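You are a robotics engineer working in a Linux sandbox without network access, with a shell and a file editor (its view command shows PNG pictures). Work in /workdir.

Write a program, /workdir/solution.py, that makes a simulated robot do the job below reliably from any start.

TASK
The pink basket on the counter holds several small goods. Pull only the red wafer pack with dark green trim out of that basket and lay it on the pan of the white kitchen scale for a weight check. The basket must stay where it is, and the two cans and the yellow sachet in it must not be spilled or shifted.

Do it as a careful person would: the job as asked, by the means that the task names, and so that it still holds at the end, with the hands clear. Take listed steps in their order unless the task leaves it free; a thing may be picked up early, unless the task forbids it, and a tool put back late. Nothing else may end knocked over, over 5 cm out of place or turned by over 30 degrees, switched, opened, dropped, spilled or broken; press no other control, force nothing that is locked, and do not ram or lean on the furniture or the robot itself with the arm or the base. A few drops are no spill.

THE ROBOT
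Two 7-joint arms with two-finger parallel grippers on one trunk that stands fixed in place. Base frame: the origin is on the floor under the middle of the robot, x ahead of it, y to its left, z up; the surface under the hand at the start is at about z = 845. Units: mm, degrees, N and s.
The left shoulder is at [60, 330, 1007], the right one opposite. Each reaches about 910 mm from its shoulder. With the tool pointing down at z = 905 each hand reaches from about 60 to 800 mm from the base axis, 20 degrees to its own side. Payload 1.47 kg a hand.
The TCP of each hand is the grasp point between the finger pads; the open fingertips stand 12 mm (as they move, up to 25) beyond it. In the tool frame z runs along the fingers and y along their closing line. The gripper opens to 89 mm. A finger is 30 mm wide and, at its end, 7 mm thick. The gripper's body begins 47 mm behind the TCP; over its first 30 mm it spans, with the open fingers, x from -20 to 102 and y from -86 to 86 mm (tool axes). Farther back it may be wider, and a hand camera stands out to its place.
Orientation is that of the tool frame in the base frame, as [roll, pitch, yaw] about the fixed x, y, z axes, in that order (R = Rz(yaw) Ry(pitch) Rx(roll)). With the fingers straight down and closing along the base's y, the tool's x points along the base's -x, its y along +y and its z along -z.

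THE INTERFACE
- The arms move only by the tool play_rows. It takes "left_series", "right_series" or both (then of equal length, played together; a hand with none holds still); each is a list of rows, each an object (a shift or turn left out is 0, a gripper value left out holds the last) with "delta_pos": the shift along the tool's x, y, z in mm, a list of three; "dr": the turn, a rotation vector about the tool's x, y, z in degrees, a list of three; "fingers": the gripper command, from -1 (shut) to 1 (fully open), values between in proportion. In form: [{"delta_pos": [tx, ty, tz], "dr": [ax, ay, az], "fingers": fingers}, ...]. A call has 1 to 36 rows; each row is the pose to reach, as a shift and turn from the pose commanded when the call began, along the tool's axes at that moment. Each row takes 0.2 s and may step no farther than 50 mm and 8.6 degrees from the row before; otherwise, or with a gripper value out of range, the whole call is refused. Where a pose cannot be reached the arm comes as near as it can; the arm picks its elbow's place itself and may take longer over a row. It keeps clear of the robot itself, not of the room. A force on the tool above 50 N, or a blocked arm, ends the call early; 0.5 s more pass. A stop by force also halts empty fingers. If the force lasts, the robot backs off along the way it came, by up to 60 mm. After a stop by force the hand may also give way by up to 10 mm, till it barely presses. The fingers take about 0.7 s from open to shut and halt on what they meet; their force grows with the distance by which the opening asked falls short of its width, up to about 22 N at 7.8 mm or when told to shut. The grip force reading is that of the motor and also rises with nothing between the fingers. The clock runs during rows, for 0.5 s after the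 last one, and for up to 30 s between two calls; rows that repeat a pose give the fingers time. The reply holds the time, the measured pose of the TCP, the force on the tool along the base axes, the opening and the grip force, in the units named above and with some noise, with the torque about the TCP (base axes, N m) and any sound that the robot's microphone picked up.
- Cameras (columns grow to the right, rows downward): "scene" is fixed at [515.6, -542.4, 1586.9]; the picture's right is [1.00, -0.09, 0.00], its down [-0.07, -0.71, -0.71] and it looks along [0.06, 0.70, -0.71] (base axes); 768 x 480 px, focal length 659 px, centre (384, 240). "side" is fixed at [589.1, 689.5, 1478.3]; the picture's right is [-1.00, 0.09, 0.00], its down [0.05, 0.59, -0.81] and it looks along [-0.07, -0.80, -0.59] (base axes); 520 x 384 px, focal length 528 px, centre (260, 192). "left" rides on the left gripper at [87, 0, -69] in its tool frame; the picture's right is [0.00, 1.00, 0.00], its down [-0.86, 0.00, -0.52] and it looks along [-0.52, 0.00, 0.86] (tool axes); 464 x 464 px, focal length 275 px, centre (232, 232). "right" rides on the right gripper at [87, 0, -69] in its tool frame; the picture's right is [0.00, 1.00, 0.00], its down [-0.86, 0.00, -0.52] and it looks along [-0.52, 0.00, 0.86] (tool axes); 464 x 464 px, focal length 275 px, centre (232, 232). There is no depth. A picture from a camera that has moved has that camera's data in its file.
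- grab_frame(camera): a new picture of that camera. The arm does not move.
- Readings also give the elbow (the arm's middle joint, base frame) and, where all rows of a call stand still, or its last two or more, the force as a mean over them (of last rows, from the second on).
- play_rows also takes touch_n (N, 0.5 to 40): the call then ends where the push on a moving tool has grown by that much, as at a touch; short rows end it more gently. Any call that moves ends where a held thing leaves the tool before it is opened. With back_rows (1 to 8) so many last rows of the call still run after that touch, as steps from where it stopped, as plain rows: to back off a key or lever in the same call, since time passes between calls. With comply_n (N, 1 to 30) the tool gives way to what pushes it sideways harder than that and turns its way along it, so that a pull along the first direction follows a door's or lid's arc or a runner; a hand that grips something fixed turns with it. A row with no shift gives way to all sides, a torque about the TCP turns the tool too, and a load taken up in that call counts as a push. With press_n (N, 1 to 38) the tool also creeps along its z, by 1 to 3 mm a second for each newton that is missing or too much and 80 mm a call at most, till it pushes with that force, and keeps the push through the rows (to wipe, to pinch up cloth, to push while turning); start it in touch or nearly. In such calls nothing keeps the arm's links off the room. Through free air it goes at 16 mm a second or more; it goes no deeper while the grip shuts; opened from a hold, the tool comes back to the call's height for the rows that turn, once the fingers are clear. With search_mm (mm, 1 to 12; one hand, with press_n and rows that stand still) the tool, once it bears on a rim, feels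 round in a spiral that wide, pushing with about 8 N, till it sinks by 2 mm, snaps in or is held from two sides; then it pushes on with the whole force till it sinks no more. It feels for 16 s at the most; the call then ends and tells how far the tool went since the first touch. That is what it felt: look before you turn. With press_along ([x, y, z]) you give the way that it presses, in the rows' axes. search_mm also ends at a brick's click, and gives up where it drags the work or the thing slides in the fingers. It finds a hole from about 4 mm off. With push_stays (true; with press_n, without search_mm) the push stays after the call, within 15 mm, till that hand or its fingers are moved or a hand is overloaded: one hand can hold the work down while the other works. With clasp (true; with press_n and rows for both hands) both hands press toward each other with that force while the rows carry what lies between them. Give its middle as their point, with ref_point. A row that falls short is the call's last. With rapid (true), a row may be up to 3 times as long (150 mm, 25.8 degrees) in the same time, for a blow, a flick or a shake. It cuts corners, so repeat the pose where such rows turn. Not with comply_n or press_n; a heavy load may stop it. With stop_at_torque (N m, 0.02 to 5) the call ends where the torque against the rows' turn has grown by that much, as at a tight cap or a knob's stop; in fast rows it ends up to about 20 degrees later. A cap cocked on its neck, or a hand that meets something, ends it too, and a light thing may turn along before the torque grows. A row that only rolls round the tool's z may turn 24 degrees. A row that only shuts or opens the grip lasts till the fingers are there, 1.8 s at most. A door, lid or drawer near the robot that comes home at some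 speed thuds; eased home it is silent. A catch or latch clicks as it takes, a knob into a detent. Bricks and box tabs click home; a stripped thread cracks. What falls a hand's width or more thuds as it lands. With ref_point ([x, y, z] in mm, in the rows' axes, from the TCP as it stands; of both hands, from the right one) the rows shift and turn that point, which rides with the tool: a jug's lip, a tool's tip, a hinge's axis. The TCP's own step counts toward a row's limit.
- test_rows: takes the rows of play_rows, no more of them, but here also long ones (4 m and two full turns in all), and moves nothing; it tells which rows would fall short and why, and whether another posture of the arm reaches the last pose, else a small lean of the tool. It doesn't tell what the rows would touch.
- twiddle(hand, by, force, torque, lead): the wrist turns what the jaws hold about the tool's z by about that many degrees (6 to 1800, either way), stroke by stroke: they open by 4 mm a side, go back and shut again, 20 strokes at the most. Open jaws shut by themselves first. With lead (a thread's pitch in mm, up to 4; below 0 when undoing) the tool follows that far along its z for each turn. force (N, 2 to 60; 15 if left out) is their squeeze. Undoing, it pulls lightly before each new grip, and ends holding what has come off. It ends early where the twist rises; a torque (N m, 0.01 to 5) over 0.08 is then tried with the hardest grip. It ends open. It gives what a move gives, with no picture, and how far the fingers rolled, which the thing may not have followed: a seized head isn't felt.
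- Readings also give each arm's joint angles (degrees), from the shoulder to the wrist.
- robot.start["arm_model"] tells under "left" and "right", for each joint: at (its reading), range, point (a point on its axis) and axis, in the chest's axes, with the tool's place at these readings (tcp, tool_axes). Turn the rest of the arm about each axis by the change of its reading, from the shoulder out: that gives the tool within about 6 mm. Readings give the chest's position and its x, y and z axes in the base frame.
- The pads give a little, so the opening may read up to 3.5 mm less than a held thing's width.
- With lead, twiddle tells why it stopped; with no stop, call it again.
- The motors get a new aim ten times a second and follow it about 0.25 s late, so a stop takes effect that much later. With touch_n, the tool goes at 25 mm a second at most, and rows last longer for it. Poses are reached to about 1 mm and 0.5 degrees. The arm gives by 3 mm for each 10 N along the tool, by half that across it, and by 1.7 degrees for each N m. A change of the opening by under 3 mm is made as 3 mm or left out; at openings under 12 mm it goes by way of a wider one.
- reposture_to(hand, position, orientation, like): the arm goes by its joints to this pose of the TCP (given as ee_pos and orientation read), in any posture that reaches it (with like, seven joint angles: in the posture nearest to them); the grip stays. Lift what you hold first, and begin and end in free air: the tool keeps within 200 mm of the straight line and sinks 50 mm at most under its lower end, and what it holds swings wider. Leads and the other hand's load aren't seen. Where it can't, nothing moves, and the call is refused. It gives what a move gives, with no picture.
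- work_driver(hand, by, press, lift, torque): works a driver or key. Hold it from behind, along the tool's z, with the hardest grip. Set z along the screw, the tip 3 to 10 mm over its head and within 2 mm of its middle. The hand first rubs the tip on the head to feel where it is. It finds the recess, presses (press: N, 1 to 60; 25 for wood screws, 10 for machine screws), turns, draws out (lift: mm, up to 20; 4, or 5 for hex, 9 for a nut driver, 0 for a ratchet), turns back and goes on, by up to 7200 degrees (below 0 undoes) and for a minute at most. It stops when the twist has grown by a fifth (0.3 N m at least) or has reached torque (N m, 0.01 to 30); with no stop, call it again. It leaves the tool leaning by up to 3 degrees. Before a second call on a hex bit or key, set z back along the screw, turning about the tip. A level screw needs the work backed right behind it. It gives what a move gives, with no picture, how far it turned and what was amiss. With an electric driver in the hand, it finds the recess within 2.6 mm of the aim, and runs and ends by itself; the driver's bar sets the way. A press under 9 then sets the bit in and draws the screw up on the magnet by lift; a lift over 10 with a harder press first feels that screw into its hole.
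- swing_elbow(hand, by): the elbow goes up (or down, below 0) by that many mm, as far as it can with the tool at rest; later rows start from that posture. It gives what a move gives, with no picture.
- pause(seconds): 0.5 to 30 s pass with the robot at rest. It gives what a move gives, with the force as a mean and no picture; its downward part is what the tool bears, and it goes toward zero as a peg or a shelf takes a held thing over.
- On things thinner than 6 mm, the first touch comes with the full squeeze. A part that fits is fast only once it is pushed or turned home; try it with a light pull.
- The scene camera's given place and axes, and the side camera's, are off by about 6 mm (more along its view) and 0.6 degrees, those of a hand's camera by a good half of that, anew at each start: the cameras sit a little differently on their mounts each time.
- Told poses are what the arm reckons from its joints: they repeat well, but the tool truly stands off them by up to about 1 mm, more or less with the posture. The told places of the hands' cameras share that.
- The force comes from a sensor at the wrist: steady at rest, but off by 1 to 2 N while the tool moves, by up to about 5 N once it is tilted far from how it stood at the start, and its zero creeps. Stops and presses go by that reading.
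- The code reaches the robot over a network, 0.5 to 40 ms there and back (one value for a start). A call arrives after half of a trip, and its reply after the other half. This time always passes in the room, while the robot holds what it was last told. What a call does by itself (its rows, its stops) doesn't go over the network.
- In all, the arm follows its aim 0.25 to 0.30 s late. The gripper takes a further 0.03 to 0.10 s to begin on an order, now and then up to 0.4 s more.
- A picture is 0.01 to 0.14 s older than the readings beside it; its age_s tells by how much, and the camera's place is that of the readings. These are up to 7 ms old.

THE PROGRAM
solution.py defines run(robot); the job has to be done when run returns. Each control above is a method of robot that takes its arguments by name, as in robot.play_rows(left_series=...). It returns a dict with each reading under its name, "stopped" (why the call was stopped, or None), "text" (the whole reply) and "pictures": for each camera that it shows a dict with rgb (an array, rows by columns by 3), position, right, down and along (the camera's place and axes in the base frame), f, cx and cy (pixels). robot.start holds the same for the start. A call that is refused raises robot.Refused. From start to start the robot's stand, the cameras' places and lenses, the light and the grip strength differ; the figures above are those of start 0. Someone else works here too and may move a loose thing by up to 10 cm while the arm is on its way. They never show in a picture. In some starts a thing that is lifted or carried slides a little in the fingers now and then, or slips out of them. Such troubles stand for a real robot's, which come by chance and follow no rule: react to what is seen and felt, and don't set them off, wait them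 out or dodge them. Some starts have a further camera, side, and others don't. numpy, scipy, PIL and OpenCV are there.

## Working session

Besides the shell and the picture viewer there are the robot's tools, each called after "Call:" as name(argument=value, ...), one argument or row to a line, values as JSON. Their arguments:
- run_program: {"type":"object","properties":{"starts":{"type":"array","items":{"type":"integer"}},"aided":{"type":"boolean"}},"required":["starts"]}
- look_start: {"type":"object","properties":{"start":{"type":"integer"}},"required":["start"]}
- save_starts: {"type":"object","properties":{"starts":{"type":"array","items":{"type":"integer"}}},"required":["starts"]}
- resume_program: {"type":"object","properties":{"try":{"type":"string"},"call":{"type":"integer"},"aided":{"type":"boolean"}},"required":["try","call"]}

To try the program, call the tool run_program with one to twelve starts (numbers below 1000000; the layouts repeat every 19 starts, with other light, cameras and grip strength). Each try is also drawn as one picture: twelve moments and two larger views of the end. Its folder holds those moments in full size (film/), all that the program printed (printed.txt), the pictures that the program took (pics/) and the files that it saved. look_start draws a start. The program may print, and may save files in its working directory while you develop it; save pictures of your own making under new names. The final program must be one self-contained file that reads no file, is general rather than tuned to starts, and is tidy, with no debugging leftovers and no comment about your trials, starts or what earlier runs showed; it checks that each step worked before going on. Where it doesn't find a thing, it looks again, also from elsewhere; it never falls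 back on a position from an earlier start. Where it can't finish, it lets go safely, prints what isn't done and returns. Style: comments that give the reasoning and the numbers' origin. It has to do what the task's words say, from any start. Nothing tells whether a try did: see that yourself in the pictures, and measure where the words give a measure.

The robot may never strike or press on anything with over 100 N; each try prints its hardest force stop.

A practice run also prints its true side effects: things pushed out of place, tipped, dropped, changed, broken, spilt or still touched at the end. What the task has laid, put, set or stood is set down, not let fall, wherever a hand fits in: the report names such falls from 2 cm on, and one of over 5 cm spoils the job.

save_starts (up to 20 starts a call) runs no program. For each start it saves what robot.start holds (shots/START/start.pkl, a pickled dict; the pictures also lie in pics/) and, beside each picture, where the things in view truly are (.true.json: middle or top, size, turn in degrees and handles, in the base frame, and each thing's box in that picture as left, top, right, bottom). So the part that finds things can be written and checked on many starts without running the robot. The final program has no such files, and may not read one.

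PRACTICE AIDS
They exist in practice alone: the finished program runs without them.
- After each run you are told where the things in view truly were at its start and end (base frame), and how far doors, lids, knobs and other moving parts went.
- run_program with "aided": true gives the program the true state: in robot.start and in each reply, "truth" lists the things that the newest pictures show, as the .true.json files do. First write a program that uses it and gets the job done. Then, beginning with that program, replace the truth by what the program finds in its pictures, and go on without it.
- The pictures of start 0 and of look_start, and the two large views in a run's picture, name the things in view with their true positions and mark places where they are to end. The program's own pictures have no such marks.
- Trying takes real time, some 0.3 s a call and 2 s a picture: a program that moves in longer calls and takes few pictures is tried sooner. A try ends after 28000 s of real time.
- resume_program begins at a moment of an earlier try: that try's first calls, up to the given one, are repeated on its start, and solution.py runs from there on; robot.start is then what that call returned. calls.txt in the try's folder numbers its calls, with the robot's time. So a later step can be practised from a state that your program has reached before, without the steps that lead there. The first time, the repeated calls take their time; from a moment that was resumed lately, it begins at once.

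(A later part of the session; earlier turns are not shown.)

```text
close27 t 12.2 want [505.  16. 880.] pos [504.7  15.8 880. ] [179.6, -27.0, 90.3] F [0.3, 0.2, 0.2] w 27.7 1.7 j [60.9, 18.5, -31.4, 115.9, 49.7, 43.9, -93.8] elbow [150.1, -225.0, 1271.0] stop None []
lift t 14.2 want [505.  16. 975.] pos [505.6  15.3 975.7] [-179.9, -27.1, 89.7] F [0.1, 0.3, -0.3] w 27.3 0.6 j [61.7, 10.1, -33.5, 110.6, 37.3, 52.9, -81.3] elbow [130.2, -260.9, 1288.0] stop None []
   CHANGED 14.2  {'name': 'wafer pack', 'centre': [506.0, 18.0, 950.0], 'corners': [[533.0, -29.0, 952.0], [534.0, 64.0, 943.0], [479.0, 66.0, 945.0], [478.0, -29.0, 953.0]], 'top_z': 963.0}
carry t 17.7 want [771.1 -50.7 975. ] pos [771.3 -49.8 974.8] [-179.9, -27.0, 21.1] F [0.0, -0.2, -0.4] w 27.3 0.6 j [47.2, 50.3, -45.9, 63.6, 42.9, 52.8, -18.5] elbow [257.1, -173.1, 1166.1] stop None []
   CHANGED 17.7  {'name': 'wafer pack', 'centre': [772.0, -51.0, 945.0], 'corners': [[823.0, -62.0, 928.0], [807.0, -10.0, 933.0], [720.0, -39.0, 959.0], [737.0, -91.0, 957.0]], 'top_z': 962.0}
lower t 19.8 want [771.1 -50.7 905. ] pos [771.6 -52.1 903.7] [-179.9, -26.9, 21.6] F [-0.1, -0.1, 0.0] w 26.9 0.0 j [47.1, 53.1, -41.8, 69.6, 45.4, 44.1, -22.4] elbow [260.8, -164.9, 1152.0] stop None []
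   CHANGED 19.8  {'name': 'wafer pack', 'centre': [771.0, -53.0, 872.0], 'corners': [[825.0, -65.0, 871.0], [809.0, -13.0, 870.0], [717.0, -41.0, 871.0], [733.0, -93.0, 873.0]], 'top_z': 885.0}
touch t 21.6 want [771.1 -50.7 880. ] pos [771.4 -51.4 896.4] [-179.9, -27.0, 21.6] F [0.2, -0.6, 1.4] w 27.3 0.7 j [48.0, 54.2, -43.3, 69.8, 47.7, 44.0, -23.4] elbow [261.0, -160.9, 1147.1] stop stopped in row 6 (right hand): the force on the tool changed by as much as was asked; the commanded pose now lies on the row's line, as far along as the tool got []
open t 22.7 want [771.4 -51.4 896.4] pos [771.  -51.2 896.1] [-179.9, -26.9, 21.6] F [0.1, -0.3, 0.1] w 76.0 0.1 j [48.0, 54.2, -43.3, 69.8, 47.7, 44.1, -23.4] elbow [261.0, -160.9, 1147.1] stop None []
away t 24.7 want [ 743.2  -61.7 1020. ] pos [ 742.2  -62.2 1019.8] [-179.8, -27.1, 21.0] F [0.2, -0.5, -0.5] w 76.0 0.0 j [53.2, 42.5, -50.5, 71.3, 40.8, 54.3, -19.3] elbow [226.1, -175.9, 1200.9] stop None []

start 6: the program ran to its end; ended at 25 s after 20 calls; force stops 0; side effects: none; picture: runs/005_start6/film.png
truly, at the start (base frame, mm): wafer pack middle [505.0, 68.0, 859.0], turned -90.0 degrees; kitchen scale pan top [773.0, 0.0, 863.0], turned -90.0 degrees; liver spread can middle [455.0, 160.0, 867.0], turned -90.0 degrees; mango drink sachet middle [505.0, -38.0, 853.0], turned -90.0 degrees; meat loaf can middle [560.0, 163.0, 891.0], turned -90.0 degrees; pink basket middle [505.0, 50.0, 879.0], turned -90.0 degrees; fish sauce cap middle [690.0, -180.0, 1011.0], turned -50.0 degrees; soy sauce cap middle [680.0, -265.0, 1033.0], turned -160.0 degrees; refill bottle cap middle [700.0, 275.0, 1033.0], turned -90.0 degrees; fish sauce bottle middle [690.0, -180.0, 930.0], turned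 -50.0 degrees; soy sauce cap middle [695.0, -350.0, 1033.0], turned 70.0 degrees; soy sauce bottle middle [680.0, -265.0, 942.0], turned -160.0 degrees; empty refill bottle middle [700.0, 275.0, 942.0], turned -90.0 degrees; kitchen scale tare button middle [669.0, -55.0, 864.0], slid to -0.0 (shut 0.0, open 2.0)
truly, at the end (base frame, mm): wafer pack middle [776.0, 0.0, 872.0]; kitchen scale pan top [773.0, 0.0, 863.0], turned -90.0 degrees; liver spread can middle [455.0, 160.0, 867.0], turned -90.0 degrees; mango drink sachet middle [505.0, -38.0, 853.0], turned -90.0 degrees; meat loaf can middle [560.0, 163.0, 891.0], turned -90.0 degrees; pink basket middle [505.0, 50.0, 879.0], turned -90.0 degrees; kitchen scale middle [755.0, 0.0, 854.0], turned -90.0 degrees; fish sauce cap middle [690.0, -180.0, 1011.0], turned -50.0 degrees; kitchen scale tare button middle [669.0, -55.0, 864.0], slid to -0.0 (shut 0.0, open 2.0); fish sauce bottle middle [690.0, -180.0, 930.0], turned -50.0 degrees; sponge middle [860.0, -135.0, 861.0], turned 0.0 degrees; rice scoop middle [770.0, 160.0, 866.0], turned 2.0 degrees; soy sauce cap middle [680.0, -265.0, 1033.0], turned -160.0 degrees; tuna can middle [810.0, -245.0, 893.0], turned -165.0 degrees; soy sauce bottle middle [680.0, -265.0, 942.0], turned -160.0 degrees; refill bottle cap middle [700.0, 275.0, 1033.0], turned -90.0 degrees
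truly, parts that move: kitchen scale tare button slides from 0 (shut) to 2 (open) mm: -0 at the start, -0 to -0 on the way, -0 at the end; left counter cupboard door turns from 0 (shut) to 108 (open) degrees: 0 at the start, 0 to 0 on the way, 0 at the end
, -0.4, 0.8] w 26.2 1.0 j [57.7, 22.6, -23.6, 109.7, 47.3, 42.4, -86.9] elbow [161.9, -209.0, 1259.1] stop None []
   CHANGED 13.3  {'name': 'wafer pack', 'centre': [506.0, 70.0, 858.0], 'corners': [[534.0, 24.0, 858.0], [533.0, 117.0, 859.0], [478.0, 117.0, 855.0], [480.0, 24.0, 857.0]], 'top_z': 870.0}
lift t 15.2 want [505.  66. 975.] pos [505.   65.7 974.7] [-179.8, -26.7, 89.8] F [0.0, 0.3, -0.3] w 26.2 0.3 j [58.3, 14.8, -25.7, 104.5, 36.8, 52.2, -76.1] elbow [143.0, -238.9, 1278.1] stop None []
   CHANGED 15.2  {'name': 'wafer pack', 'centre': [505.0, 69.0, 952.0], 'corners': [[533.0, 23.0, 953.0], [532.0, 116.0, 954.0], [477.0, 116.0, 950.0], [478.0, 23.0, 949.0]], 'top_z': 965.0}
carry t 18.2 want [ 7.712e+02 -8.000e-01  9.750e+02] pos [ 7.714e+02 -2.000e-01  9.751e+02] [-179.5, -27.3, 24.6] F [0.1, 0.1, -0.2] w 26.2 0.5 j [44.2, 53.9, -40.1, 53.8, 39.2, 55.0, -15.2] elbow [270.1, -173.0, 1147.0] stop None []
   CHANGED 18.2  {'name': 'wafer pack', 'centre': [776.0, 2.0, 953.0], 'corners': [[830.0, -3.0, 953.0], [807.0, 47.0, 951.0], [724.0, 8.0, 949.0], [744.0, -42.0, 952.0]], 'top_z': 966.0}
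lower t 19.6 want [ 7.712e+02 -8.000e-01  9.050e+02] pos [770.7  -1.1 904.8] [-180.0, -27.1, 24.9] F [0.0, 0.1, -0.1] w 26.2 0.5 j [45.5, 56.1, -37.4, 61.3, 40.6, 45.8, -18.1] elbow [270.0, -161.9, 1135.9] stop None []
   CHANGED 19.6  {'name': 'wafer pack', 'centre': [776.0, 1.0, 883.0], 'corners': [[829.0, -5.0, 883.0], [807.0, 46.0, 881.0], [723.0, 7.0, 879.0], [744.0, -44.0, 883.0]], 'top_z': 895.0}
touch t 22.1 want [ 7.712e+02 -8.000e-01  8.800e+02] pos [771.2  -1.1 891.9] [179.9, -27.1, 24.9] F [0.2, 0.1, 1.7] w 26.2 0.7 j [45.3, 56.9, -36.7, 61.9, 40.8, 44.3, -18.4] elbow [270.9, -160.8, 1132.1] stop stopped in row 10 (right hand): the force on the tool changed by as much as was asked; the commanded pose now lies on the row's line, as far along as the tool got []
   CHANGED 22.1  {'name': 'wafer pack', 'centre': [776.0, 0.0, 872.0], 'corners': [[830.0, -4.0, 873.0], [807.0, 45.0, 869.0], [724.0, 7.0, 870.0], [745.0, -44.0, 871.0]], 'top_z': 884.0}
open t 23.3 want [771.2  -1.1 891.9] pos [771.   -1.3 891.2] [179.9, -27.0, 24.9] F [0.1, 0.0, 0.4] w 75.6 0.1 j [45.3, 56.9, -36.7, 62.0, 40.8, 44.3, -18.4] elbow [270.9, -160.8, 1132.1] stop None []
away t 25.2 want [ 744.   -13.4 1020. ] pos [ 743.8  -13.3 1020.9] [179.8, -27.1, 24.9] F [0.0, -0.3, -0.2] w 75.6 0.1 j [48.0, 44.2, -40.2, 62.8, 33.7, 55.3, -14.9] elbow [240.8, -180.0, 1189.0] stop None []

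start 7: the program ran to its end; ended at 25 s after 20 calls; force stops 0; side effects: none; picture: runs/005_start7/film.png
truly, at the start (base frame, mm): wafer pack middle [455.0, 18.0, 859.0], turned -90.0 degrees; kitchen scale pan top [723.0, -50.0, 863.0], turned -90.0 degrees; liver spread can middle [405.0, 110.0, 867.0], turned -90.0 degrees; mango drink sachet middle [455.0, -88.0, 853.0], turned -90.0 degrees; meat loaf can middle [510.0, 113.0, 891.0], turned -90.0 degrees; pink basket middle [455.0, 0.0, 879.0], turned -90.0 degrees; refill bottle cap middle [650.0, 225.0, 1033.0], turned -90.0 degrees; fish sauce cap middle [640.0, -230.0, 1011.0], turned -50.0 degrees; soy sauce cap middle [630.0, -315.0, 1033.0], turned -160.0 degrees; empty refill bottle middle [650.0, 225.0, 942.0], turned -90.0 degrees; fish sauce bottle middle [640.0, -230.0, 930.0], turned -50.0 degrees; soy sauce bottle middle [630.0, -315.0, 942.0], turned -160.0 degrees; soy sauce cap middle [645.0, -400.0, 1033.0], turned 70.0 degrees; kitchen scale tare button middle [619.0, -105.0, 864.0], slid to -0.0 (shut 0.0, open 2.0); soy sauce cap middle [635.0, -480.0, 1033.0], turned 25.0 degrees; soy sauce bottle middle [645.0, -400.0, 942.0], turned 70.0 degrees
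truly, at the end (base frame, mm): wafer pack middle [722.0, -48.0, 872.0]; kitchen scale pan top [723.0, -50.0, 863.0], turned -90.0 degrees; liver spread can middle [405.0, 110.0, 867.0], turned -90.0 degrees; mango drink sachet middle [455.0, -88.0, 853.0], turned -90.0 degrees; meat loaf can middle [510.0, 113.0, 891.0], turned -90.0 degrees; pink basket middle [455.0, 0.0, 879.0], turned -90.0 degrees; kitchen scale middle [705.0, -50.0, 854.0], turned -90.0 degrees; fish sauce cap middle [640.0, -230.0, 1011.0], turned -50.0 degrees; kitchen scale tare button middle [619.0, -105.0, 864.0], slid to -0.0 (shut 0.0, open 2.0); fish sauce bottle middle [640.0, -230.0, 930.0], turned -50.0 degrees; sponge middle [810.0, -185.0, 861.0], turned 0.0 degrees; rice scoop middle [720.0, 110.0, 866.0], turned 2.0 degrees; soy sauce cap middle [630.0, -315.0, 1033.0], turned -160.0 degrees; tuna can middle [760.0, -295.0, 893.0], turned -165.0 degrees; soy sauce bottle middle [630.0, -315.0, 942.0], turned -160.0 degrees; refill bottle cap middle [650.0, 225.0, 1033.0], turned -90.0 degrees
truly, parts that move: kitchen scale tare button slides from 0 (shut) to 2 (open) mm: -0 at the start, -0 to -0 on the way, -0 at the end; left counter cupboard door turns from 0 (shut) to 108 (open) degrees: 0 at the start, 0 to 0 on the way, 0 at the end
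.0, -27.3, 89.9] F [-0.1, -0.3, -0.3] w 51.8 0.8 j [64.9, 10.7, -30.2, 125.9, 47.9, 37.9, -90.9] elbow [126.0, -251.9, 1287.1] stop None []
close27 t 13.5 want [455.  16. 879.] pos [455.   16.4 879.7] [-180.0, -26.6, 90.3] F [0.2, -0.4, 0.4] w 25.2 1.5 j [65.0, 10.8, -30.3, 125.5, 46.7, 38.3, -90.2] elbow [126.1, -251.0, 1286.0] stop None []
lift t 15.5 want [455.  16. 975.] pos [454.8  15.2 974.6] [179.9, -27.2, 89.8] F [0.1, 0.0, -0.8] w 25.2 0.4 j [65.0, 0.4, -31.1, 121.4, 31.5, 46.6, -75.5] elbow [103.9, -299.0, 1300.0] stop None []
   CHANGED 15.5  {'name': 'wafer pack', 'centre': [454.0, 18.0, 951.0], 'corners': [[482.0, -29.0, 952.0], [482.0, 64.0, 948.0], [427.0, 65.0, 947.0], [427.0, -28.0, 951.0]], 'top_z': 964.0}
carry t 18.5 want [721.2 -50.8 975. ] pos [721.6 -50.2 974.8] [179.9, -27.0, 23.1] F [-0.6, -0.2, -1.0] w 25.2 0.8 j [55.0, 38.8, -44.3, 81.9, 37.2, 44.7, -20.5] elbow [212.2, -177.0, 1212.1] stop None []
   CHANGED 18.5  {'name': 'wafer pack', 'centre': [724.0, -49.0, 951.0], 'corners': [[777.0, -57.0, 947.0], [757.0, -6.0, 946.0], [671.0, -41.0, 953.0], [691.0, -92.0, 952.0]], 'top_z': 964.0}
lower t 20.2 want [721.2 -50.8 905. ] pos [720.7 -50.6 904.6] [179.9, -27.1, 23.2] F [-0.5, -0.1, -1.0] w 25.2 0.5 j [53.2, 42.1, -39.3, 87.0, 41.1, 35.8, -24.2] elbow [222.0, -167.9, 1197.1] stop None []
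   CHANGED 20.2  {'name': 'wafer pack', 'centre': [723.0, -49.0, 881.0], 'corners': [[776.0, -57.0, 877.0], [756.0, -6.0, 876.0], [670.0, -41.0, 883.0], [690.0, -92.0, 882.0]], 'top_z': 894.0}
touch t 22.2 want [721.2 -50.8 880. ] pos [721.  -49.9 894.2] [179.9, -27.0, 22.7] F [-0.8, -0.5, -0.1] w 25.2 0.7 j [52.9, 43.0, -38.6, 87.0, 41.5, 34.8, -24.0] elbow [224.9, -166.1, 1192.9] stop stopped in row 7 (right hand): the force on the tool changed by as much as was asked; the commanded pose now lies on the row's line, as far along as the tool got []
   CHANGED 22.2  {'name': 'wafer pack', 'centre': [723.0, -49.0, 872.0], 'corners': [[776.0, -57.0, 870.0], [757.0, -6.0, 869.0], [670.0, -40.0, 871.0], [690.0, -91.0, 871.0]], 'top_z': 884.0}
open t 23.3 want [721.  -49.9 894.2] pos [721.  -49.9 894. ] [179.9, -27.0, 22.7] F [-0.6, -0.4, -0.7] w 75.6 0.0 j [52.9, 43.0, -38.6, 87.1, 41.5, 34.8, -24.0] elbow [224.9, -166.1, 1192.9] stop None []
away t 25.3 want [ 693.5  -62.4 1020. ] pos [ 694.3  -62.7 1020.7] [-179.9, -26.8, 23.0] F [-0.5, -0.3, -0.8] w 75.6 0.1 j [58.2, 29.8, -45.6, 86.9, 30.2, 46.7, -17.6] elbow [184.9, -199.0, 1242.8] stop None []

start 8: the program ran to its end; ended at 25 s after 20 calls; force stops 0; side effects: none; picture: runs/005_start8/film.png
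truly, at the start (base frame, mm): wafer pack middle [505.0, 18.0, 859.0], turned -90.0 degrees; kitchen scale pan top [773.0, -50.0, 863.0], turned -90.0 degrees; liver spread can middle [455.0, 110.0, 867.0], turned -90.0 degrees; mango drink sachet middle [505.0, -88.0, 853.0], turned -90.0 degrees; meat loaf can middle [560.0, 113.0, 891.0], turned -90.0 degrees; pink basket middle [505.0, 0.0, 879.0], turned -90.0 degrees; refill bottle cap middle [700.0, 225.0, 1033.0], turned -90.0 degrees; fish sauce cap middle [690.0, -230.0, 1011.0], turned -50.0 degrees; soy sauce cap middle [680.0, -315.0, 1033.0], turned -160.0 degrees; empty refill bottle middle [700.0, 225.0, 942.0], turned -90.0 degrees; fish sauce bottle middle [690.0, -230.0, 930.0], turned -50.0 degrees; soy sauce bottle middle [680.0, -315.0, 942.0], turned -160.0 degrees; soy sauce cap middle [695.0, -400.0, 1033.0], turned 70.0 degrees; kitchen scale tare button middle [669.0, -105.0, 864.0], slid to -0.0 (shut 0.0, open 2.0)
truly, at the end (base frame, mm): wafer pack middle [773.0, -50.0, 872.0]; kitchen scale pan top [773.0, -50.0, 863.0], turned -90.0 degrees; liver spread can middle [455.0, 110.0, 867.0], turned -90.0 degrees; mango drink sachet middle [505.0, -88.0, 853.0], turned -90.0 degrees; meat loaf can middle [560.0, 113.0, 891.0], turned -90.0 degrees; pink basket middle [505.0, 0.0, 879.0], turned -90.0 degrees; kitchen scale middle [755.0, -50.0, 854.0], turned -90.0 degrees; fish sauce cap middle [690.0, -230.0, 1011.0], turned -50.0 degrees; kitchen scale tare button middle [669.0, -105.0, 864.0], slid to -0.0 (shut 0.0, open 2.0); fish sauce bottle middle [690.0, -230.0, 930.0], turned -50.0 degrees; sponge middle [860.0, -185.0, 861.0], turned 0.0 degrees; rice scoop middle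 [770.0, 110.0, 866.0], turned 2.0 degrees; soy sauce cap middle [680.0, -315.0, 1033.0], turned -160.0 degrees; tuna can middle [810.0, -295.0, 893.0], turned -165.0 degrees; soy sauce bottle middle [680.0, -315.0, 942.0], turned -160.0 degrees; refill bottle cap middle [700.0, 225.0, 1033.0], turned -90.0 degrees
truly, parts that move: kitchen scale tare button slides from 0 (shut) to 2 (open) mm: -0 at the start, -0 to -0 on the way, -0 at the end; left counter cupboard door turns from 0 (shut) to 108 (open) degrees: 0 at the start, 0 to 0 on the way, 0 at the end
05.7  16.4 879.7] [-180.0, -26.8, 90.3] F [-0.4, 0.4, 1.3] w 27.2 1.2 j [55.5, 18.1, -25.6, 115.5, 47.2, 43.3, -92.3] elbow [156.0, -231.1, 1271.2] stop None []
   CHANGED 13.6  {'name': 'wafer pack', 'centre': [506.0, 19.0, 858.0], 'corners': [[533.0, -27.0, 858.0], [534.0, 66.0, 858.0], [479.0, 67.0, 856.0], [479.0, -28.0, 857.0]], 'top_z': 869.0}
lift t 15.5 want [505.  16. 975.] pos [504.6  16.  974.4] [179.8, -26.7, 89.9] F [-0.5, 0.0, -0.1] w 27.2 0.7 j [56.4, 9.4, -27.3, 111.0, 35.4, 51.8, -80.0] elbow [132.0, -265.0, 1288.0] stop None []
   CHANGED 15.5  {'name': 'wafer pack', 'centre': [505.0, 18.0, 950.0], 'corners': [[532.0, -29.0, 951.0], [534.0, 64.0, 942.0], [479.0, 66.0, 944.0], [477.0, -28.0, 954.0]], 'top_z': 963.0}
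carry t 18.4 want [771.1 -50.7 975. ] pos [771.7 -49.9 974.8] [-179.6, -26.9, 21.4] F [0.6, 0.0, 0.0] w 27.2 0.8 j [44.2, 48.4, -39.9, 63.6, 37.5, 51.4, -16.9] elbow [260.0, -183.1, 1171.0] stop None []
   CHANGED 18.4  {'name': 'wafer pack', 'centre': [774.0, -50.0, 950.0], 'corners': [[826.0, -61.0, 942.0], [810.0, -8.0, 945.0], [721.0, -40.0, 954.0], [740.0, -91.0, 953.0]], 'top_z': 963.0}
lower t 19.9 want [771.1 -50.7 905. ] pos [770.8 -51.  904.9] [-179.9, -27.2, 21.4] F [0.0, 0.1, 0.0] w 27.2 0.2 j [45.9, 51.7, -38.9, 70.3, 42.1, 42.5, -20.9] elbow [261.0, -170.2, 1156.9] stop None []
   CHANGED 19.9  {'name': 'wafer pack', 'centre': [773.0, -51.0, 880.0], 'corners': [[826.0, -61.0, 872.0], [809.0, -9.0, 875.0], [720.0, -41.0, 885.0], [739.0, -92.0, 884.0]], 'top_z': 894.0}
touch t 22.0 want [771.1 -50.7 880. ] pos [771.6 -50.6 894.8] [-180.0, -27.1, 21.4] F [-0.2, 0.1, 1.3] w 27.2 0.7 j [45.6, 52.5, -38.2, 70.5, 42.4, 41.5, -21.1] elbow [262.9, -168.9, 1152.9] stop stopped in row 8 (right hand): the force on the tool changed by as much as was asked; the commanded pose now lies on the row's line, as far along as the tool got []
   CHANGED 22.0  {'name': 'wafer pack', 'centre': [774.0, -51.0, 871.0], 'corners': [[827.0, -62.0, 868.0], [810.0, -9.0, 870.0], [720.0, -41.0, 872.0], [739.0, -92.0, 871.0]], 'top_z': 884.0}
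open t 23.1 want [771.6 -50.6 894.8] pos [771.4 -50.6 894.3] [-180.0, -27.1, 21.4] F [-0.2, 0.2, 0.0] w 76.2 0.0 j [45.6, 52.5, -38.2, 70.5, 42.3, 41.6, -21.1] elbow [262.9, -168.9, 1152.9] stop None []
away t 25.1 want [ 743.2  -61.7 1020. ] pos [ 742.8  -61.2 1019.1] [-180.0, -27.0, 21.5] F [0.3, 0.2, 0.1] w 76.2 0.0 j [49.2, 39.8, -42.8, 71.6, 34.1, 52.1, -16.8] elbow [229.1, -188.8, 1207.2] stop None []

start 9: the program ran to its end; ended at 24 s after 20 calls; force stops 0; side effects: none; picture: runs/005_start9/film.png
truly, at the start (base frame, mm): wafer pack middle [505.0, 68.0, 859.0], turned -90.0 degrees; kitchen scale pan top [773.0, 0.0, 863.0], turned -90.0 degrees; liver spread can middle [455.0, 160.0, 867.0], turned -90.0 degrees; mango drink sachet middle [505.0, -38.0, 853.0], turned -90.0 degrees; meat loaf can middle [560.0, 163.0, 891.0], turned -90.0 degrees; pink basket middle [505.0, 50.0, 879.0], turned -90.0 degrees; soy sauce cap middle [680.0, -265.0, 1033.0], turned -160.0 degrees; fish sauce cap middle [690.0, -180.0, 1011.0], turned -50.0 degrees; refill bottle cap middle [700.0, 275.0, 1033.0], turned -90.0 degrees; empty refill bottle middle [700.0, 275.0, 942.0], turned -90.0 degrees; soy sauce cap middle [695.0, -350.0, 1033.0], turned 70.0 degrees; fish sauce bottle middle [690.0, -180.0, 930.0], turned -50.0 degrees; soy sauce bottle middle [680.0, -265.0, 942.0], turned -160.0 degrees
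truly, at the end (base frame, mm): wafer pack middle [773.0, 0.0, 872.0]; kitchen scale pan top [773.0, 0.0, 863.0], turned -90.0 degrees; liver spread can middle [455.0, 160.0, 867.0], turned -90.0 degrees; mango drink sachet middle [505.0, -38.0, 853.0], turned -90.0 degrees; meat loaf can middle [560.0, 163.0, 891.0], turned -90.0 degrees; pink basket middle [505.0, 50.0, 879.0], turned -90.0 degrees; kitchen scale middle [755.0, 0.0, 854.0], turned -90.0 degrees; fish sauce cap middle [690.0, -180.0, 1011.0], turned -50.0 degrees; kitchen scale tare button middle [669.0, -55.0, 864.0], slid to -0.0 (shut 0.0, open 2.0); fish sauce bottle middle [690.0, -180.0, 930.0], turned -50.0 degrees; sponge middle [860.0, -135.0, 861.0], turned 0.0 degrees; rice scoop middle [770.0, 160.0, 866.0], turned 2.0 degrees; soy sauce cap middle [680.0, -265.0, 1033.0], turned -160.0 degrees; tuna can middle [810.0, -245.0, 893.0], turned -165.0 degrees; soy sauce bottle middle [680.0, -265.0, 942.0], turned -160.0 degrees; refill bottle cap middle [700.0, 275.0, 1033.0], turned -90.0 degrees
truly, parts that move: kitchen scale tare button slides from 0 (shut) to 2 (open) mm: -0 at the start, -0 to -0 on the way, -0 at the end; left counter cupboard door turns from 0 (shut) to 108 (open) degrees: 0 at the start, 0 to 0 on the way, 0 at the end
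.2, -0.1] w 51.9 0.4 j [57.4, 22.3, -23.3, 109.9, 47.5, 42.3, -87.1] elbow [161.0, -209.9, 1259.9] stop None []
close27 t 12.5 want [505.   66.  879.6] pos [506.1  65.8 880. ] [-180.0, -27.3, 90.2] F [-0.4, -0.1, 0.4] w 26.9 1.6 j [56.8, 22.5, -23.1, 109.6, 47.9, 42.8, -87.8] elbow [163.1, -210.0, 1259.0] stop None []
lift t 14.5 want [505.  66. 975.] pos [504.5  66.2 975.5] [-180.0, -27.2, 90.2] F [-0.1, 0.2, -0.5] w 26.5 0.5 j [57.8, 14.5, -25.1, 104.8, 37.2, 51.9, -76.8] elbow [142.9, -241.0, 1279.1] stop None []
   CHANGED 14.5  {'name': 'wafer pack', 'centre': [504.0, 68.0, 952.0], 'corners': [[532.0, 22.0, 953.0], [530.0, 116.0, 950.0], [475.0, 114.0, 947.0], [477.0, 21.0, 953.0]], 'top_z': 964.0}
carry t 17.4 want [ 7.712e+02 -8.000e-01  9.750e+02] pos [770.7  -1.3 974.3] [180.0, -26.8, 24.5] F [-0.7, 0.6, -0.1] w 26.5 1.1 j [43.4, 53.4, -38.3, 53.7, 36.6, 54.9, -13.9] elbow [271.1, -175.0, 1148.0] stop None []
   CHANGED 17.4  {'name': 'wafer pack', 'centre': [773.0, 0.0, 951.0], 'corners': [[827.0, -5.0, 949.0], [804.0, 44.0, 948.0], [719.0, 5.0, 952.0], [741.0, -45.0, 953.0]], 'top_z': 963.0}
lower t 18.9 want [ 7.712e+02 -8.000e-01  9.050e+02] pos [771.5  -1.  904.5] [180.0, -27.0, 25.0] F [-0.3, 0.3, -0.5] w 26.5 0.6 j [45.5, 56.5, -37.8, 60.8, 41.0, 46.1, -18.2] elbow [270.2, -162.0, 1134.0] stop None []
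   CHANGED 18.9  {'name': 'wafer pack', 'centre': [773.0, 0.0, 881.0], 'corners': [[828.0, -4.0, 880.0], [804.0, 45.0, 878.0], [720.0, 5.0, 882.0], [742.0, -45.0, 883.0]], 'top_z': 893.0}
touch t 21.1 want [ 7.712e+02 -8.000e-01  8.800e+02] pos [771.9  -1.3 894.2] [180.0, -27.0, 25.0] F [-0.4, 0.2, 1.0] w 26.5 0.7 j [45.3, 57.0, -37.2, 61.4, 41.2, 44.9, -18.6] elbow [270.8, -161.0, 1131.0] stop stopped in row 8 (right hand): the force on the tool changed by as much as was asked; the commanded pose now lies on the row's line, as far along as the tool got []
   CHANGED 21.1  {'name': 'wafer pack', 'centre': [774.0, 0.0, 872.0], 'corners': [[828.0, -4.0, 872.0], [804.0, 45.0, 869.0], [720.0, 5.0, 871.0], [743.0, -45.0, 872.0]], 'top_z': 884.0}
open t 22.2 want [771.9  -1.3 894.2] pos [771.8  -1.4 893.8] [179.9, -27.0, 25.0] F [-0.1, 0.1, 0.0] w 76.0 0.0 j [45.3, 57.0, -37.2, 61.5, 41.2, 44.9, -18.6] elbow [270.8, -161.0, 1131.0] stop None []
away t 24.2 want [ 744.   -13.4 1020. ] pos [ 743.9  -13.7 1020.4] [179.9, -27.0, 25.0] F [0.0, 0.3, -0.3] w 76.0 0.2 j [48.1, 44.3, -40.6, 62.9, 34.3, 55.3, -15.3] elbow [241.1, -179.1, 1189.1] stop None []

start 10: the program ran to its end; ended at 40 s after 31 calls; force stops 0; side effects: none; picture: runs/005_start10/film.png
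truly, at the start (base frame, mm): wafer pack middle [455.0, 18.0, 859.0], turned -90.0 degrees; kitchen scale pan top [723.0, -50.0, 863.0], turned -90.0 degrees; liver spread can middle [405.0, 110.0, 867.0], turned -90.0 degrees; mango drink sachet middle [455.0, -88.0, 853.0], turned -90.0 degrees; meat loaf can middle [510.0, 113.0, 891.0], turned -90.0 degrees; pink basket middle [455.0, 0.0, 879.0], turned -90.0 degrees; fish sauce cap middle [640.0, -230.0, 1011.0], turned -50.0 degrees; soy sauce cap middle [630.0, -315.0, 1033.0], turned -160.0 degrees; refill bottle cap middle [650.0, 225.0, 1033.0], turned -90.0 degrees; fish sauce bottle middle [640.0, -230.0, 930.0], turned -50.0 degrees; soy sauce bottle middle [630.0, -315.0, 942.0], turned -160.0 degrees; kitchen scale tare button middle [619.0, -105.0, 864.0], slid to -0.0 (shut 0.0, open 2.0); soy sauce cap middle [645.0, -400.0, 1033.0], turned 70.0 degrees; empty refill bottle middle [650.0, 225.0, 942.0], turned -90.0 degrees; soy sauce bottle middle [645.0, -400.0, 942.0], turned 70.0 degrees; soy sauce cap middle [635.0, -480.0, 1033.0], turned 25.0 degrees
truly, at the end (base frame, mm): wafer pack middle [727.0, -53.0, 871.0]; kitchen scale pan top [723.0, -50.0, 863.0], turned -90.0 degrees; liver spread can middle [405.0, 110.0, 867.0], turned -90.0 degrees; mango drink sachet middle [455.0, -88.0, 853.0], turned -90.0 degrees; meat loaf can middle [510.0, 113.0, 891.0], turned -90.0 degrees; pink basket middle [455.0, 0.0, 879.0], turned -90.0 degrees; kitchen scale middle [705.0, -50.0, 854.0], turned -90.0 degrees; fish sauce cap middle [640.0, -230.0, 1011.0], turned -50.0 degrees; kitchen scale tare button middle [619.0, -105.0, 864.0], slid to -0.0 (shut 0.0, open 2.0); fish sauce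 bottle middle [640.0, -230.0, 930.0], turned -50.0 degrees; sponge middle [810.0, -185.0, 861.0], turned 0.0 degrees; rice scoop middle [720.0, 110.0, 866.0], turned 2.0 degrees; soy sauce cap middle [630.0, -315.0, 1033.0], turned -160.0 degrees; tuna can middle [760.0, -295.0, 893.0], turned -165.0 degrees; soy sauce bottle middle [630.0, -315.0, 942.0], turned -160.0 degrees; refill bottle cap middle [650.0, 225.0, 1033.0], turned -90.0 degrees
truly, parts that move: kitchen scale tare button slides from 0 (shut) to 2 (open) mm: -0 at the start, -0 to -0 on the way, -0 at the end; left counter cupboard door turns from 0 (shut) to 108 (open) degrees: 0 at the start, 0 to 0 on the way, 0 at the end
.0, 25.0, 856.0], 'corners': [[515.0, 67.0, 856.0], [467.0, 77.0, 853.0], [444.0, -15.0, 856.0], [492.0, -28.0, 858.0]], 'top_z': 867.0}
close27 t 28.3 want [477.   28.4 882. ] pos [476.2  28.1 881.9] [-179.7, -27.1, -12.3] F [-0.1, -1.1, 1.2] w 27.1 1.1 j [113.2, 34.9, -70.4, 121.9, 16.8, 32.0, 49.6] elbow [33.9, -142.9, 1237.1] stop None []
lift t 30.6 want [477.   28.4 975. ] pos [476.5  29.  974.6] [-179.9, -27.2, -12.2] F [-0.5, -0.4, 0.2] w 26.9 0.4 j [120.2, 22.6, -78.8, 115.7, -0.7, 44.2, 58.0] elbow [43.0, -198.8, 1274.0] stop None []
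   CHANGED 30.6  {'name': 'wafer pack', 'centre': [480.0, 26.0, 944.0], 'corners': [[504.0, 67.0, 933.0], [459.0, 63.0, 950.0], [445.0, 1.0, 955.0], [480.0, -23.0, 940.0]], 'top_z': 970.0}
carry t 33.4 want [721.2 -50.8 975. ] pos [721.7 -52.  974.6] [179.8, -26.6, 22.8] F [-0.4, 0.0, 0.5] w 26.9 0.3 j [48.1, 35.3, -33.9, 82.4, 27.4, 42.4, -15.2] elbow [219.0, -197.0, 1220.9] stop None []
   CHANGED 33.4  {'name': 'wafer pack', 'centre': [726.0, -53.0, 944.0], 'corners': [[755.0, -92.0, 940.0], [721.0, -6.0, 931.0], [688.0, -34.0, 952.0], [712.0, -93.0, 957.0]], 'top_z': 970.0}
lower t 34.8 want [721.2 -50.8 905. ] pos [721.6 -49.8 905.3] [179.8, -27.2, 22.8] F [-0.6, -0.1, 0.1] w 26.9 0.8 j [47.8, 39.5, -31.4, 87.5, 32.6, 33.1, -19.2] elbow [229.1, -185.0, 1204.9] stop None []
   CHANGED 34.8  {'name': 'wafer pack', 'centre': [726.0, -50.0, 876.0], 'corners': [[756.0, -89.0, 874.0], [723.0, -2.0, 870.0], [688.0, -31.0, 879.0], [711.0, -91.0, 882.0]], 'top_z': 901.0}
touch t 36.8 want [721.2 -50.8 880. ] pos [721.4 -50.3 896.2] [179.8, -27.2, 22.8] F [-0.1, -0.3, 1.2] w 26.9 1.0 j [47.4, 40.0, -30.7, 88.1, 33.0, 31.9, -19.7] elbow [231.0, -183.9, 1202.1] stop stopped in row 7 (right hand): the force on the tool changed by as much as was asked; the commanded pose now lies on the row's line, as far along as the tool got []
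   CHANGED 36.8  {'name': 'wafer pack', 'centre': [726.0, -51.0, 871.0], 'corners': [[755.0, -90.0, 874.0], [723.0, -3.0, 870.0], [688.0, -31.0, 867.0], [711.0, -92.0, 870.0]], 'top_z': 890.0}
open t 37.9 want [721.4 -50.3 896.2] pos [721.1 -50.5 895.4] [-180.0, -27.2, 23.1] F [-0.5, -0.1, 0.1] w 75.9 0.1 j [47.1, 39.9, -30.3, 88.2, 33.2, 31.9, -20.4] elbow [231.1, -185.1, 1203.0] stop None []
away t 39.9 want [ 693.5  -62.4 1020. ] pos [ 693.7  -62.3 1019.9] [-179.9, -26.9, 23.0] F [-0.5, -0.3, 0.1] w 75.9 0.1 j [51.8, 26.9, -36.3, 87.8, 23.1, 44.4, -13.6] elbow [190.1, -216.1, 1249.1] stop None []

start 11: the program ran to its end; ended at 25 s after 20 calls; force stops 0; side effects: none; picture: runs/005_start11/film.png
truly, at the start (base frame, mm): wafer pack middle [505.0, 18.0, 859.0], turned -90.0 degrees; kitchen scale pan top [773.0, -50.0, 863.0], turned -90.0 degrees; liver spread can middle [455.0, 110.0, 867.0], turned -90.0 degrees; mango drink sachet middle [505.0, -88.0, 853.0], turned -90.0 degrees; meat loaf can middle [560.0, 113.0, 891.0], turned -90.0 degrees; pink basket middle [505.0, 0.0, 879.0], turned -90.0 degrees; refill bottle cap middle [700.0, 225.0, 1033.0], turned -90.0 degrees; fish sauce cap middle [690.0, -230.0, 1011.0], turned -50.0 degrees; soy sauce cap middle [680.0, -315.0, 1033.0], turned -160.0 degrees; empty refill bottle middle [700.0, 225.0, 942.0], turned -90.0 degrees; fish sauce bottle middle [690.0, -230.0, 930.0], turned -50.0 degrees; soy sauce bottle middle [680.0, -315.0, 942.0], turned -160.0 degrees; kitchen scale tare button middle [669.0, -105.0, 864.0], slid to -0.0 (shut 0.0, open 2.0); soy sauce cap middle [695.0, -400.0, 1033.0], turned 70.0 degrees
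truly, at the end (base frame, mm): wafer pack middle [773.0, -49.0, 872.0]; kitchen scale pan top [773.0, -50.0, 863.0], turned -90.0 degrees; liver spread can middle [455.0, 110.0, 867.0], turned -90.0 degrees; mango drink sachet middle [505.0, -88.0, 853.0], turned -90.0 degrees; meat loaf can middle [560.0, 113.0, 891.0], turned -90.0 degrees; pink basket middle [505.0, 0.0, 879.0], turned -90.0 degrees; kitchen scale middle [755.0, -50.0, 854.0], turned -90.0 degrees; fish sauce cap middle [690.0, -230.0, 1011.0], turned -50.0 degrees; kitchen scale tare button middle [669.0, -105.0, 864.0], slid to -0.0 (shut 0.0, open 2.0); fish sauce bottle middle [690.0, -230.0, 930.0], turned -50.0 degrees; sponge middle [860.0, -185.0, 861.0], turned 0.0 degrees; rice scoop middle [770.0, 110.0, 866.0], turned 2.0 degrees; soy sauce cap middle [680.0, -315.0, 1033.0], turned -160.0 degrees; tuna can middle [810.0, -295.0, 893.0], turned -165.0 degrees; soy sauce bottle middle [680.0, -315.0, 942.0], turned -160.0 degrees; refill bottle cap middle [700.0, 225.0, 1033.0], turned -90.0 degrees
truly, parts that move: kitchen scale tare button slides from 0 (shut) to 2 (open) mm: -0 at the start, -0 to -0 on the way, -0 at the end; left counter cupboard door turns from 0 (shut) to 108 (open) degrees: 0 at the start, 0 to 0 on the way, 0 at the end
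.8] [-179.9, -26.9, 89.9] F [0.1, 0.1, 0.0] w 51.8 0.6 j [67.2, 20.6, -38.7, 115.1, 53.0, 46.4, -95.3] elbow [144.9, -211.9, 1267.0] stop None []
close27 t 13.1 want [505.   16.  878.7] pos [505.7  15.6 879.2] [-179.9, -27.0, 89.9] F [0.0, 0.2, 0.3] w 27.4 1.1 j [67.1, 20.6, -38.7, 115.1, 53.0, 46.5, -95.4] elbow [145.0, -212.9, 1266.9] stop None []
lift t 15.0 want [505.  16. 975.] pos [504.2  15.6 974.6] [179.9, -27.0, 90.2] F [0.1, 0.1, 0.1] w 27.4 0.6 j [69.1, 11.1, -41.3, 110.6, 39.2, 53.8, -82.8] elbow [126.0, -254.0, 1287.0] stop None []
   CHANGED 15.0  {'name': 'wafer pack', 'centre': [503.0, 19.0, 952.0], 'corners': [[531.0, -28.0, 952.0], [530.0, 66.0, 951.0], [475.0, 66.0, 950.0], [477.0, -28.0, 951.0]], 'top_z': 965.0}
carry t 18.1 want [771.1 -50.7 975. ] pos [771.1 -49.7 975.5] [-179.8, -27.1, 21.5] F [-0.3, 0.3, -0.1] w 27.4 0.7 j [49.1, 52.0, -50.4, 63.3, 47.6, 54.5, -20.6] elbow [255.0, -167.0, 1161.0] stop None []
   CHANGED 18.1  {'name': 'wafer pack', 'centre': [773.0, -47.0, 953.0], 'corners': [[827.0, -55.0, 951.0], [807.0, -4.0, 949.0], [720.0, -38.0, 952.0], [739.0, -90.0, 952.0]], 'top_z': 965.0}
lower t 19.4 want [771.1 -50.7 905. ] pos [771.3 -52.1 905. ] [179.7, -27.2, 21.3] F [-0.1, 0.1, 0.0] w 27.4 0.5 j [50.9, 55.8, -49.1, 69.5, 52.3, 46.4, -24.4] elbow [256.0, -152.0, 1143.0] stop None []
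   CHANGED 19.4  {'name': 'wafer pack', 'centre': [773.0, -49.0, 882.0], 'corners': [[826.0, -58.0, 881.0], [807.0, -7.0, 878.0], [720.0, -40.0, 881.0], [738.0, -92.0, 882.0]], 'top_z': 895.0}
touch t 21.8 want [771.1 -50.7 880. ] pos [771.2 -51.  892.8] [179.9, -27.2, 21.4] F [-0.3, 0.1, 1.1] w 27.4 1.2 j [50.5, 56.4, -48.0, 69.9, 52.8, 45.1, -25.1] elbow [258.0, -151.9, 1140.1] stop stopped in row 9 (right hand): the force on the tool changed by as much as was asked; the commanded pose now lies on the row's line, as far along as the tool got []
   CHANGED 21.8  {'name': 'wafer pack', 'centre': [773.0, -49.0, 871.0], 'corners': [[826.0, -56.0, 872.0], [807.0, -6.0, 869.0], [720.0, -40.0, 871.0], [738.0, -91.0, 873.0]], 'top_z': 883.0}
open t 22.9 want [771.2 -51.  892.8] pos [771.7 -50.7 892.9] [180.0, -26.9, 21.4] F [-0.1, 0.1, 0.2] w 76.3 0.1 j [50.2, 56.6, -47.9, 69.3, 52.5, 45.7, -24.7] elbow [259.0, -151.9, 1139.0] stop None []
away t 24.9 want [ 743.2  -61.7 1020. ] pos [ 742.6  -61.9 1020. ] [180.0, -26.9, 21.4] F [-0.3, -0.1, 0.0] w 76.3 0.1 j [55.1, 44.7, -55.1, 70.5, 45.1, 56.4, -21.1] elbow [224.9, -168.1, 1194.2] stop None []

start 12: the program crashed; ended at 20 s after 19 calls; force stops 0; side effects: none; picture: runs/005_start12/film.png
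truly, at the start (base frame, mm): wafer pack middle [505.0, 18.0, 859.0], turned -90.0 degrees; kitchen scale pan top [773.0, -50.0, 863.0], turned -90.0 degrees; liver spread can middle [455.0, 110.0, 867.0], turned -90.0 degrees; mango drink sachet middle [505.0, -88.0, 853.0], turned -90.0 degrees; meat loaf can middle [560.0, 113.0, 891.0], turned -90.0 degrees; pink basket middle [505.0, 0.0, 879.0], turned -90.0 degrees; refill bottle cap middle [700.0, 225.0, 1033.0], turned -90.0 degrees; fish sauce cap middle [690.0, -230.0, 1011.0], turned -50.0 degrees; soy sauce cap middle [680.0, -315.0, 1033.0], turned -160.0 degrees; empty refill bottle middle [700.0, 225.0, 942.0], turned -90.0 degrees; fish sauce bottle middle [690.0, -230.0, 930.0], turned -50.0 degrees; soy sauce bottle middle [680.0, -315.0, 942.0], turned -160.0 degrees; kitchen scale tare button middle [669.0, -105.0, 864.0], slid to -0.0 (shut 0.0, open 2.0); soy sauce cap middle [695.0, -400.0, 1033.0], turned 70.0 degrees
truly, at the end (base frame, mm): wafer pack middle [518.0, 27.0, 857.0]; kitchen scale pan top [773.0, -50.0, 863.0], turned -90.0 degrees; liver spread can middle [455.0, 110.0, 867.0], turned -90.0 degrees; mango drink sachet middle [505.0, -88.0, 853.0], turned -90.0 degrees; meat loaf can middle [560.0, 113.0, 891.0], turned -90.0 degrees; pink basket middle [505.0, 0.0, 879.0], turned -90.0 degrees; kitchen scale tare button middle [669.0, -105.0, 864.0], slid to -0.0 (shut 0.0, open 2.0); refill bottle cap middle [700.0, 225.0, 1033.0], turned -90.0 degrees; empty refill bottle middle [700.0, 225.0, 942.0], turned -90.0 degrees; kitchen scale middle [755.0, -50.0, 854.0], turned -90.0 degrees; fish sauce cap middle [690.0, -230.0, 1011.0], turned -50.0 degrees; rice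 scoop middle [770.0, 110.0, 866.0], turned 2.0 degrees; fish sauce bottle middle [690.0, -230.0, 930.0], turned -50.0 degrees; soy sauce cap middle [680.0, -315.0, 1033.0], turned -160.0 degrees; credit slip middle [700.0, 322.0, 846.0], its own corners [[635.0, 286.0, 845.0], [762.0, 282.0, 845.0], [765.0, 358.0, 845.0], [638.0, 362.0, 845.0]], 100% lying open; soy sauce bottle middle [680.0, -315.0, 942.0], turned -160.0 degrees
truly, parts that move: kitchen scale tare button slides from 0 (shut) to 2 (open) mm: -0 at the start, -0 to -0 on the way, -0 at the end; left counter cupboard door turns from 0 (shut) to 108 (open) degrees: 0 at the start, 0 to 0 on the way, 0 at the end
 16.  880.6] pos [505.3  16.  881.1] [-179.9, -27.4, 90.1] F [0.1, 0.2, -0.2] w 52.1 0.1 j [56.9, 18.0, -27.4, 115.7, 48.6, 43.8, -93.2] elbow [154.0, -229.9, 1271.0] stop None []
   CHANGED 12.3  {'name': 'wafer pack', 'centre': [528.0, 27.0, 858.0], 'corners': [[565.0, 69.0, 857.0], [512.0, 81.0, 856.0], [492.0, -17.0, 859.0], [544.0, -27.0, 855.0]], 'top_z': 867.0}
close27 t 13.2 want [505.   16.  880.6] pos [505.4  16.2 881.2] [-179.9, -26.9, 90.1] F [0.6, 0.7, 0.0] w 27.3 0.5 j [57.2, 18.1, -27.5, 115.5, 47.9, 43.8, -92.5] elbow [154.0, -229.0, 1270.9] stop None []
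   CHANGED 13.2  {'name': 'wafer pack', 'centre': [518.0, 28.0, 858.0], 'corners': [[555.0, 67.0, 860.0], [503.0, 82.0, 858.0], [483.0, -13.0, 860.0], [535.0, -24.0, 857.0]], 'top_z': 867.0}
lift t 15.1 want [505.  16. 975.] pos [504.7  16.  974.4] [-180.0, -26.9, 89.6] F [0.3, 0.1, -0.8] w 27.3 0.1 j [58.2, 9.5, -29.3, 111.0, 36.0, 52.0, -80.3] elbow [130.8, -264.0, 1287.8] stop None []
LOST at lift
hover t 18.6 want [ 516.    27.4 1030. ] pos [ 515.7   27.4 1029.6] [179.8, -27.3, -8.2] F [0.1, -0.1, 0.2] w 75.6 0.1 j [75.5, 8.4, -32.4, 105.0, -21.4, 52.7, 63.1] elbow [108.9, -253.0, 1289.8] stop None []
hover t 19.5 want [516.   27.4 940. ] pos [ 515.4   27.7 1029.1] [179.7, -27.3, -8.0] F [-0.2, 0.1, 0.3] w 75.6 0.1 j [75.4, 8.4, -32.3, 105.1, -21.4, 52.7, 63.0] elbow [108.9, -253.0, 1289.8] stop None []
down t 20.3 want [516.   27.4 882. ] pos [ 515.3   27.7 1027.8] [179.7, -27.3, -8.0] F [-0.3, -0.1, 0.4] w 75.6 0.1 j [75.4, 8.5, -32.3, 105.2, -21.5, 52.5, 63.1] elbow [108.9, -253.0, 1289.8] stop None []
Traceback (most recent call last):
  File "solution.py", line 72, in run
    a.move([p[0], p[1], f+10], R, tag='touch', step=2, touch_n=2.5); upd(a.r)
    ~~~~~~^^^^^^^^^^^^^^^^^^^^^^^^^^^^^^^^^^^^^^^^^^^^^^^^^^^^^^^^^
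  File "solution.py", line 27, in move
    s.r = s.robot.play_rows(**{s.side+'_series': s.rows(p, R, step, turn, width)}, **kw)
          ~~~~~~~~~~~~~~~~~^^^^^^^^^^^^^^^^^^^^^^^^^^^^^^^^^^^^^^^^^^^^^^^^^^^^^^^^^^^^^
Refused: the rows must be a list of 1 to 36 entries
```

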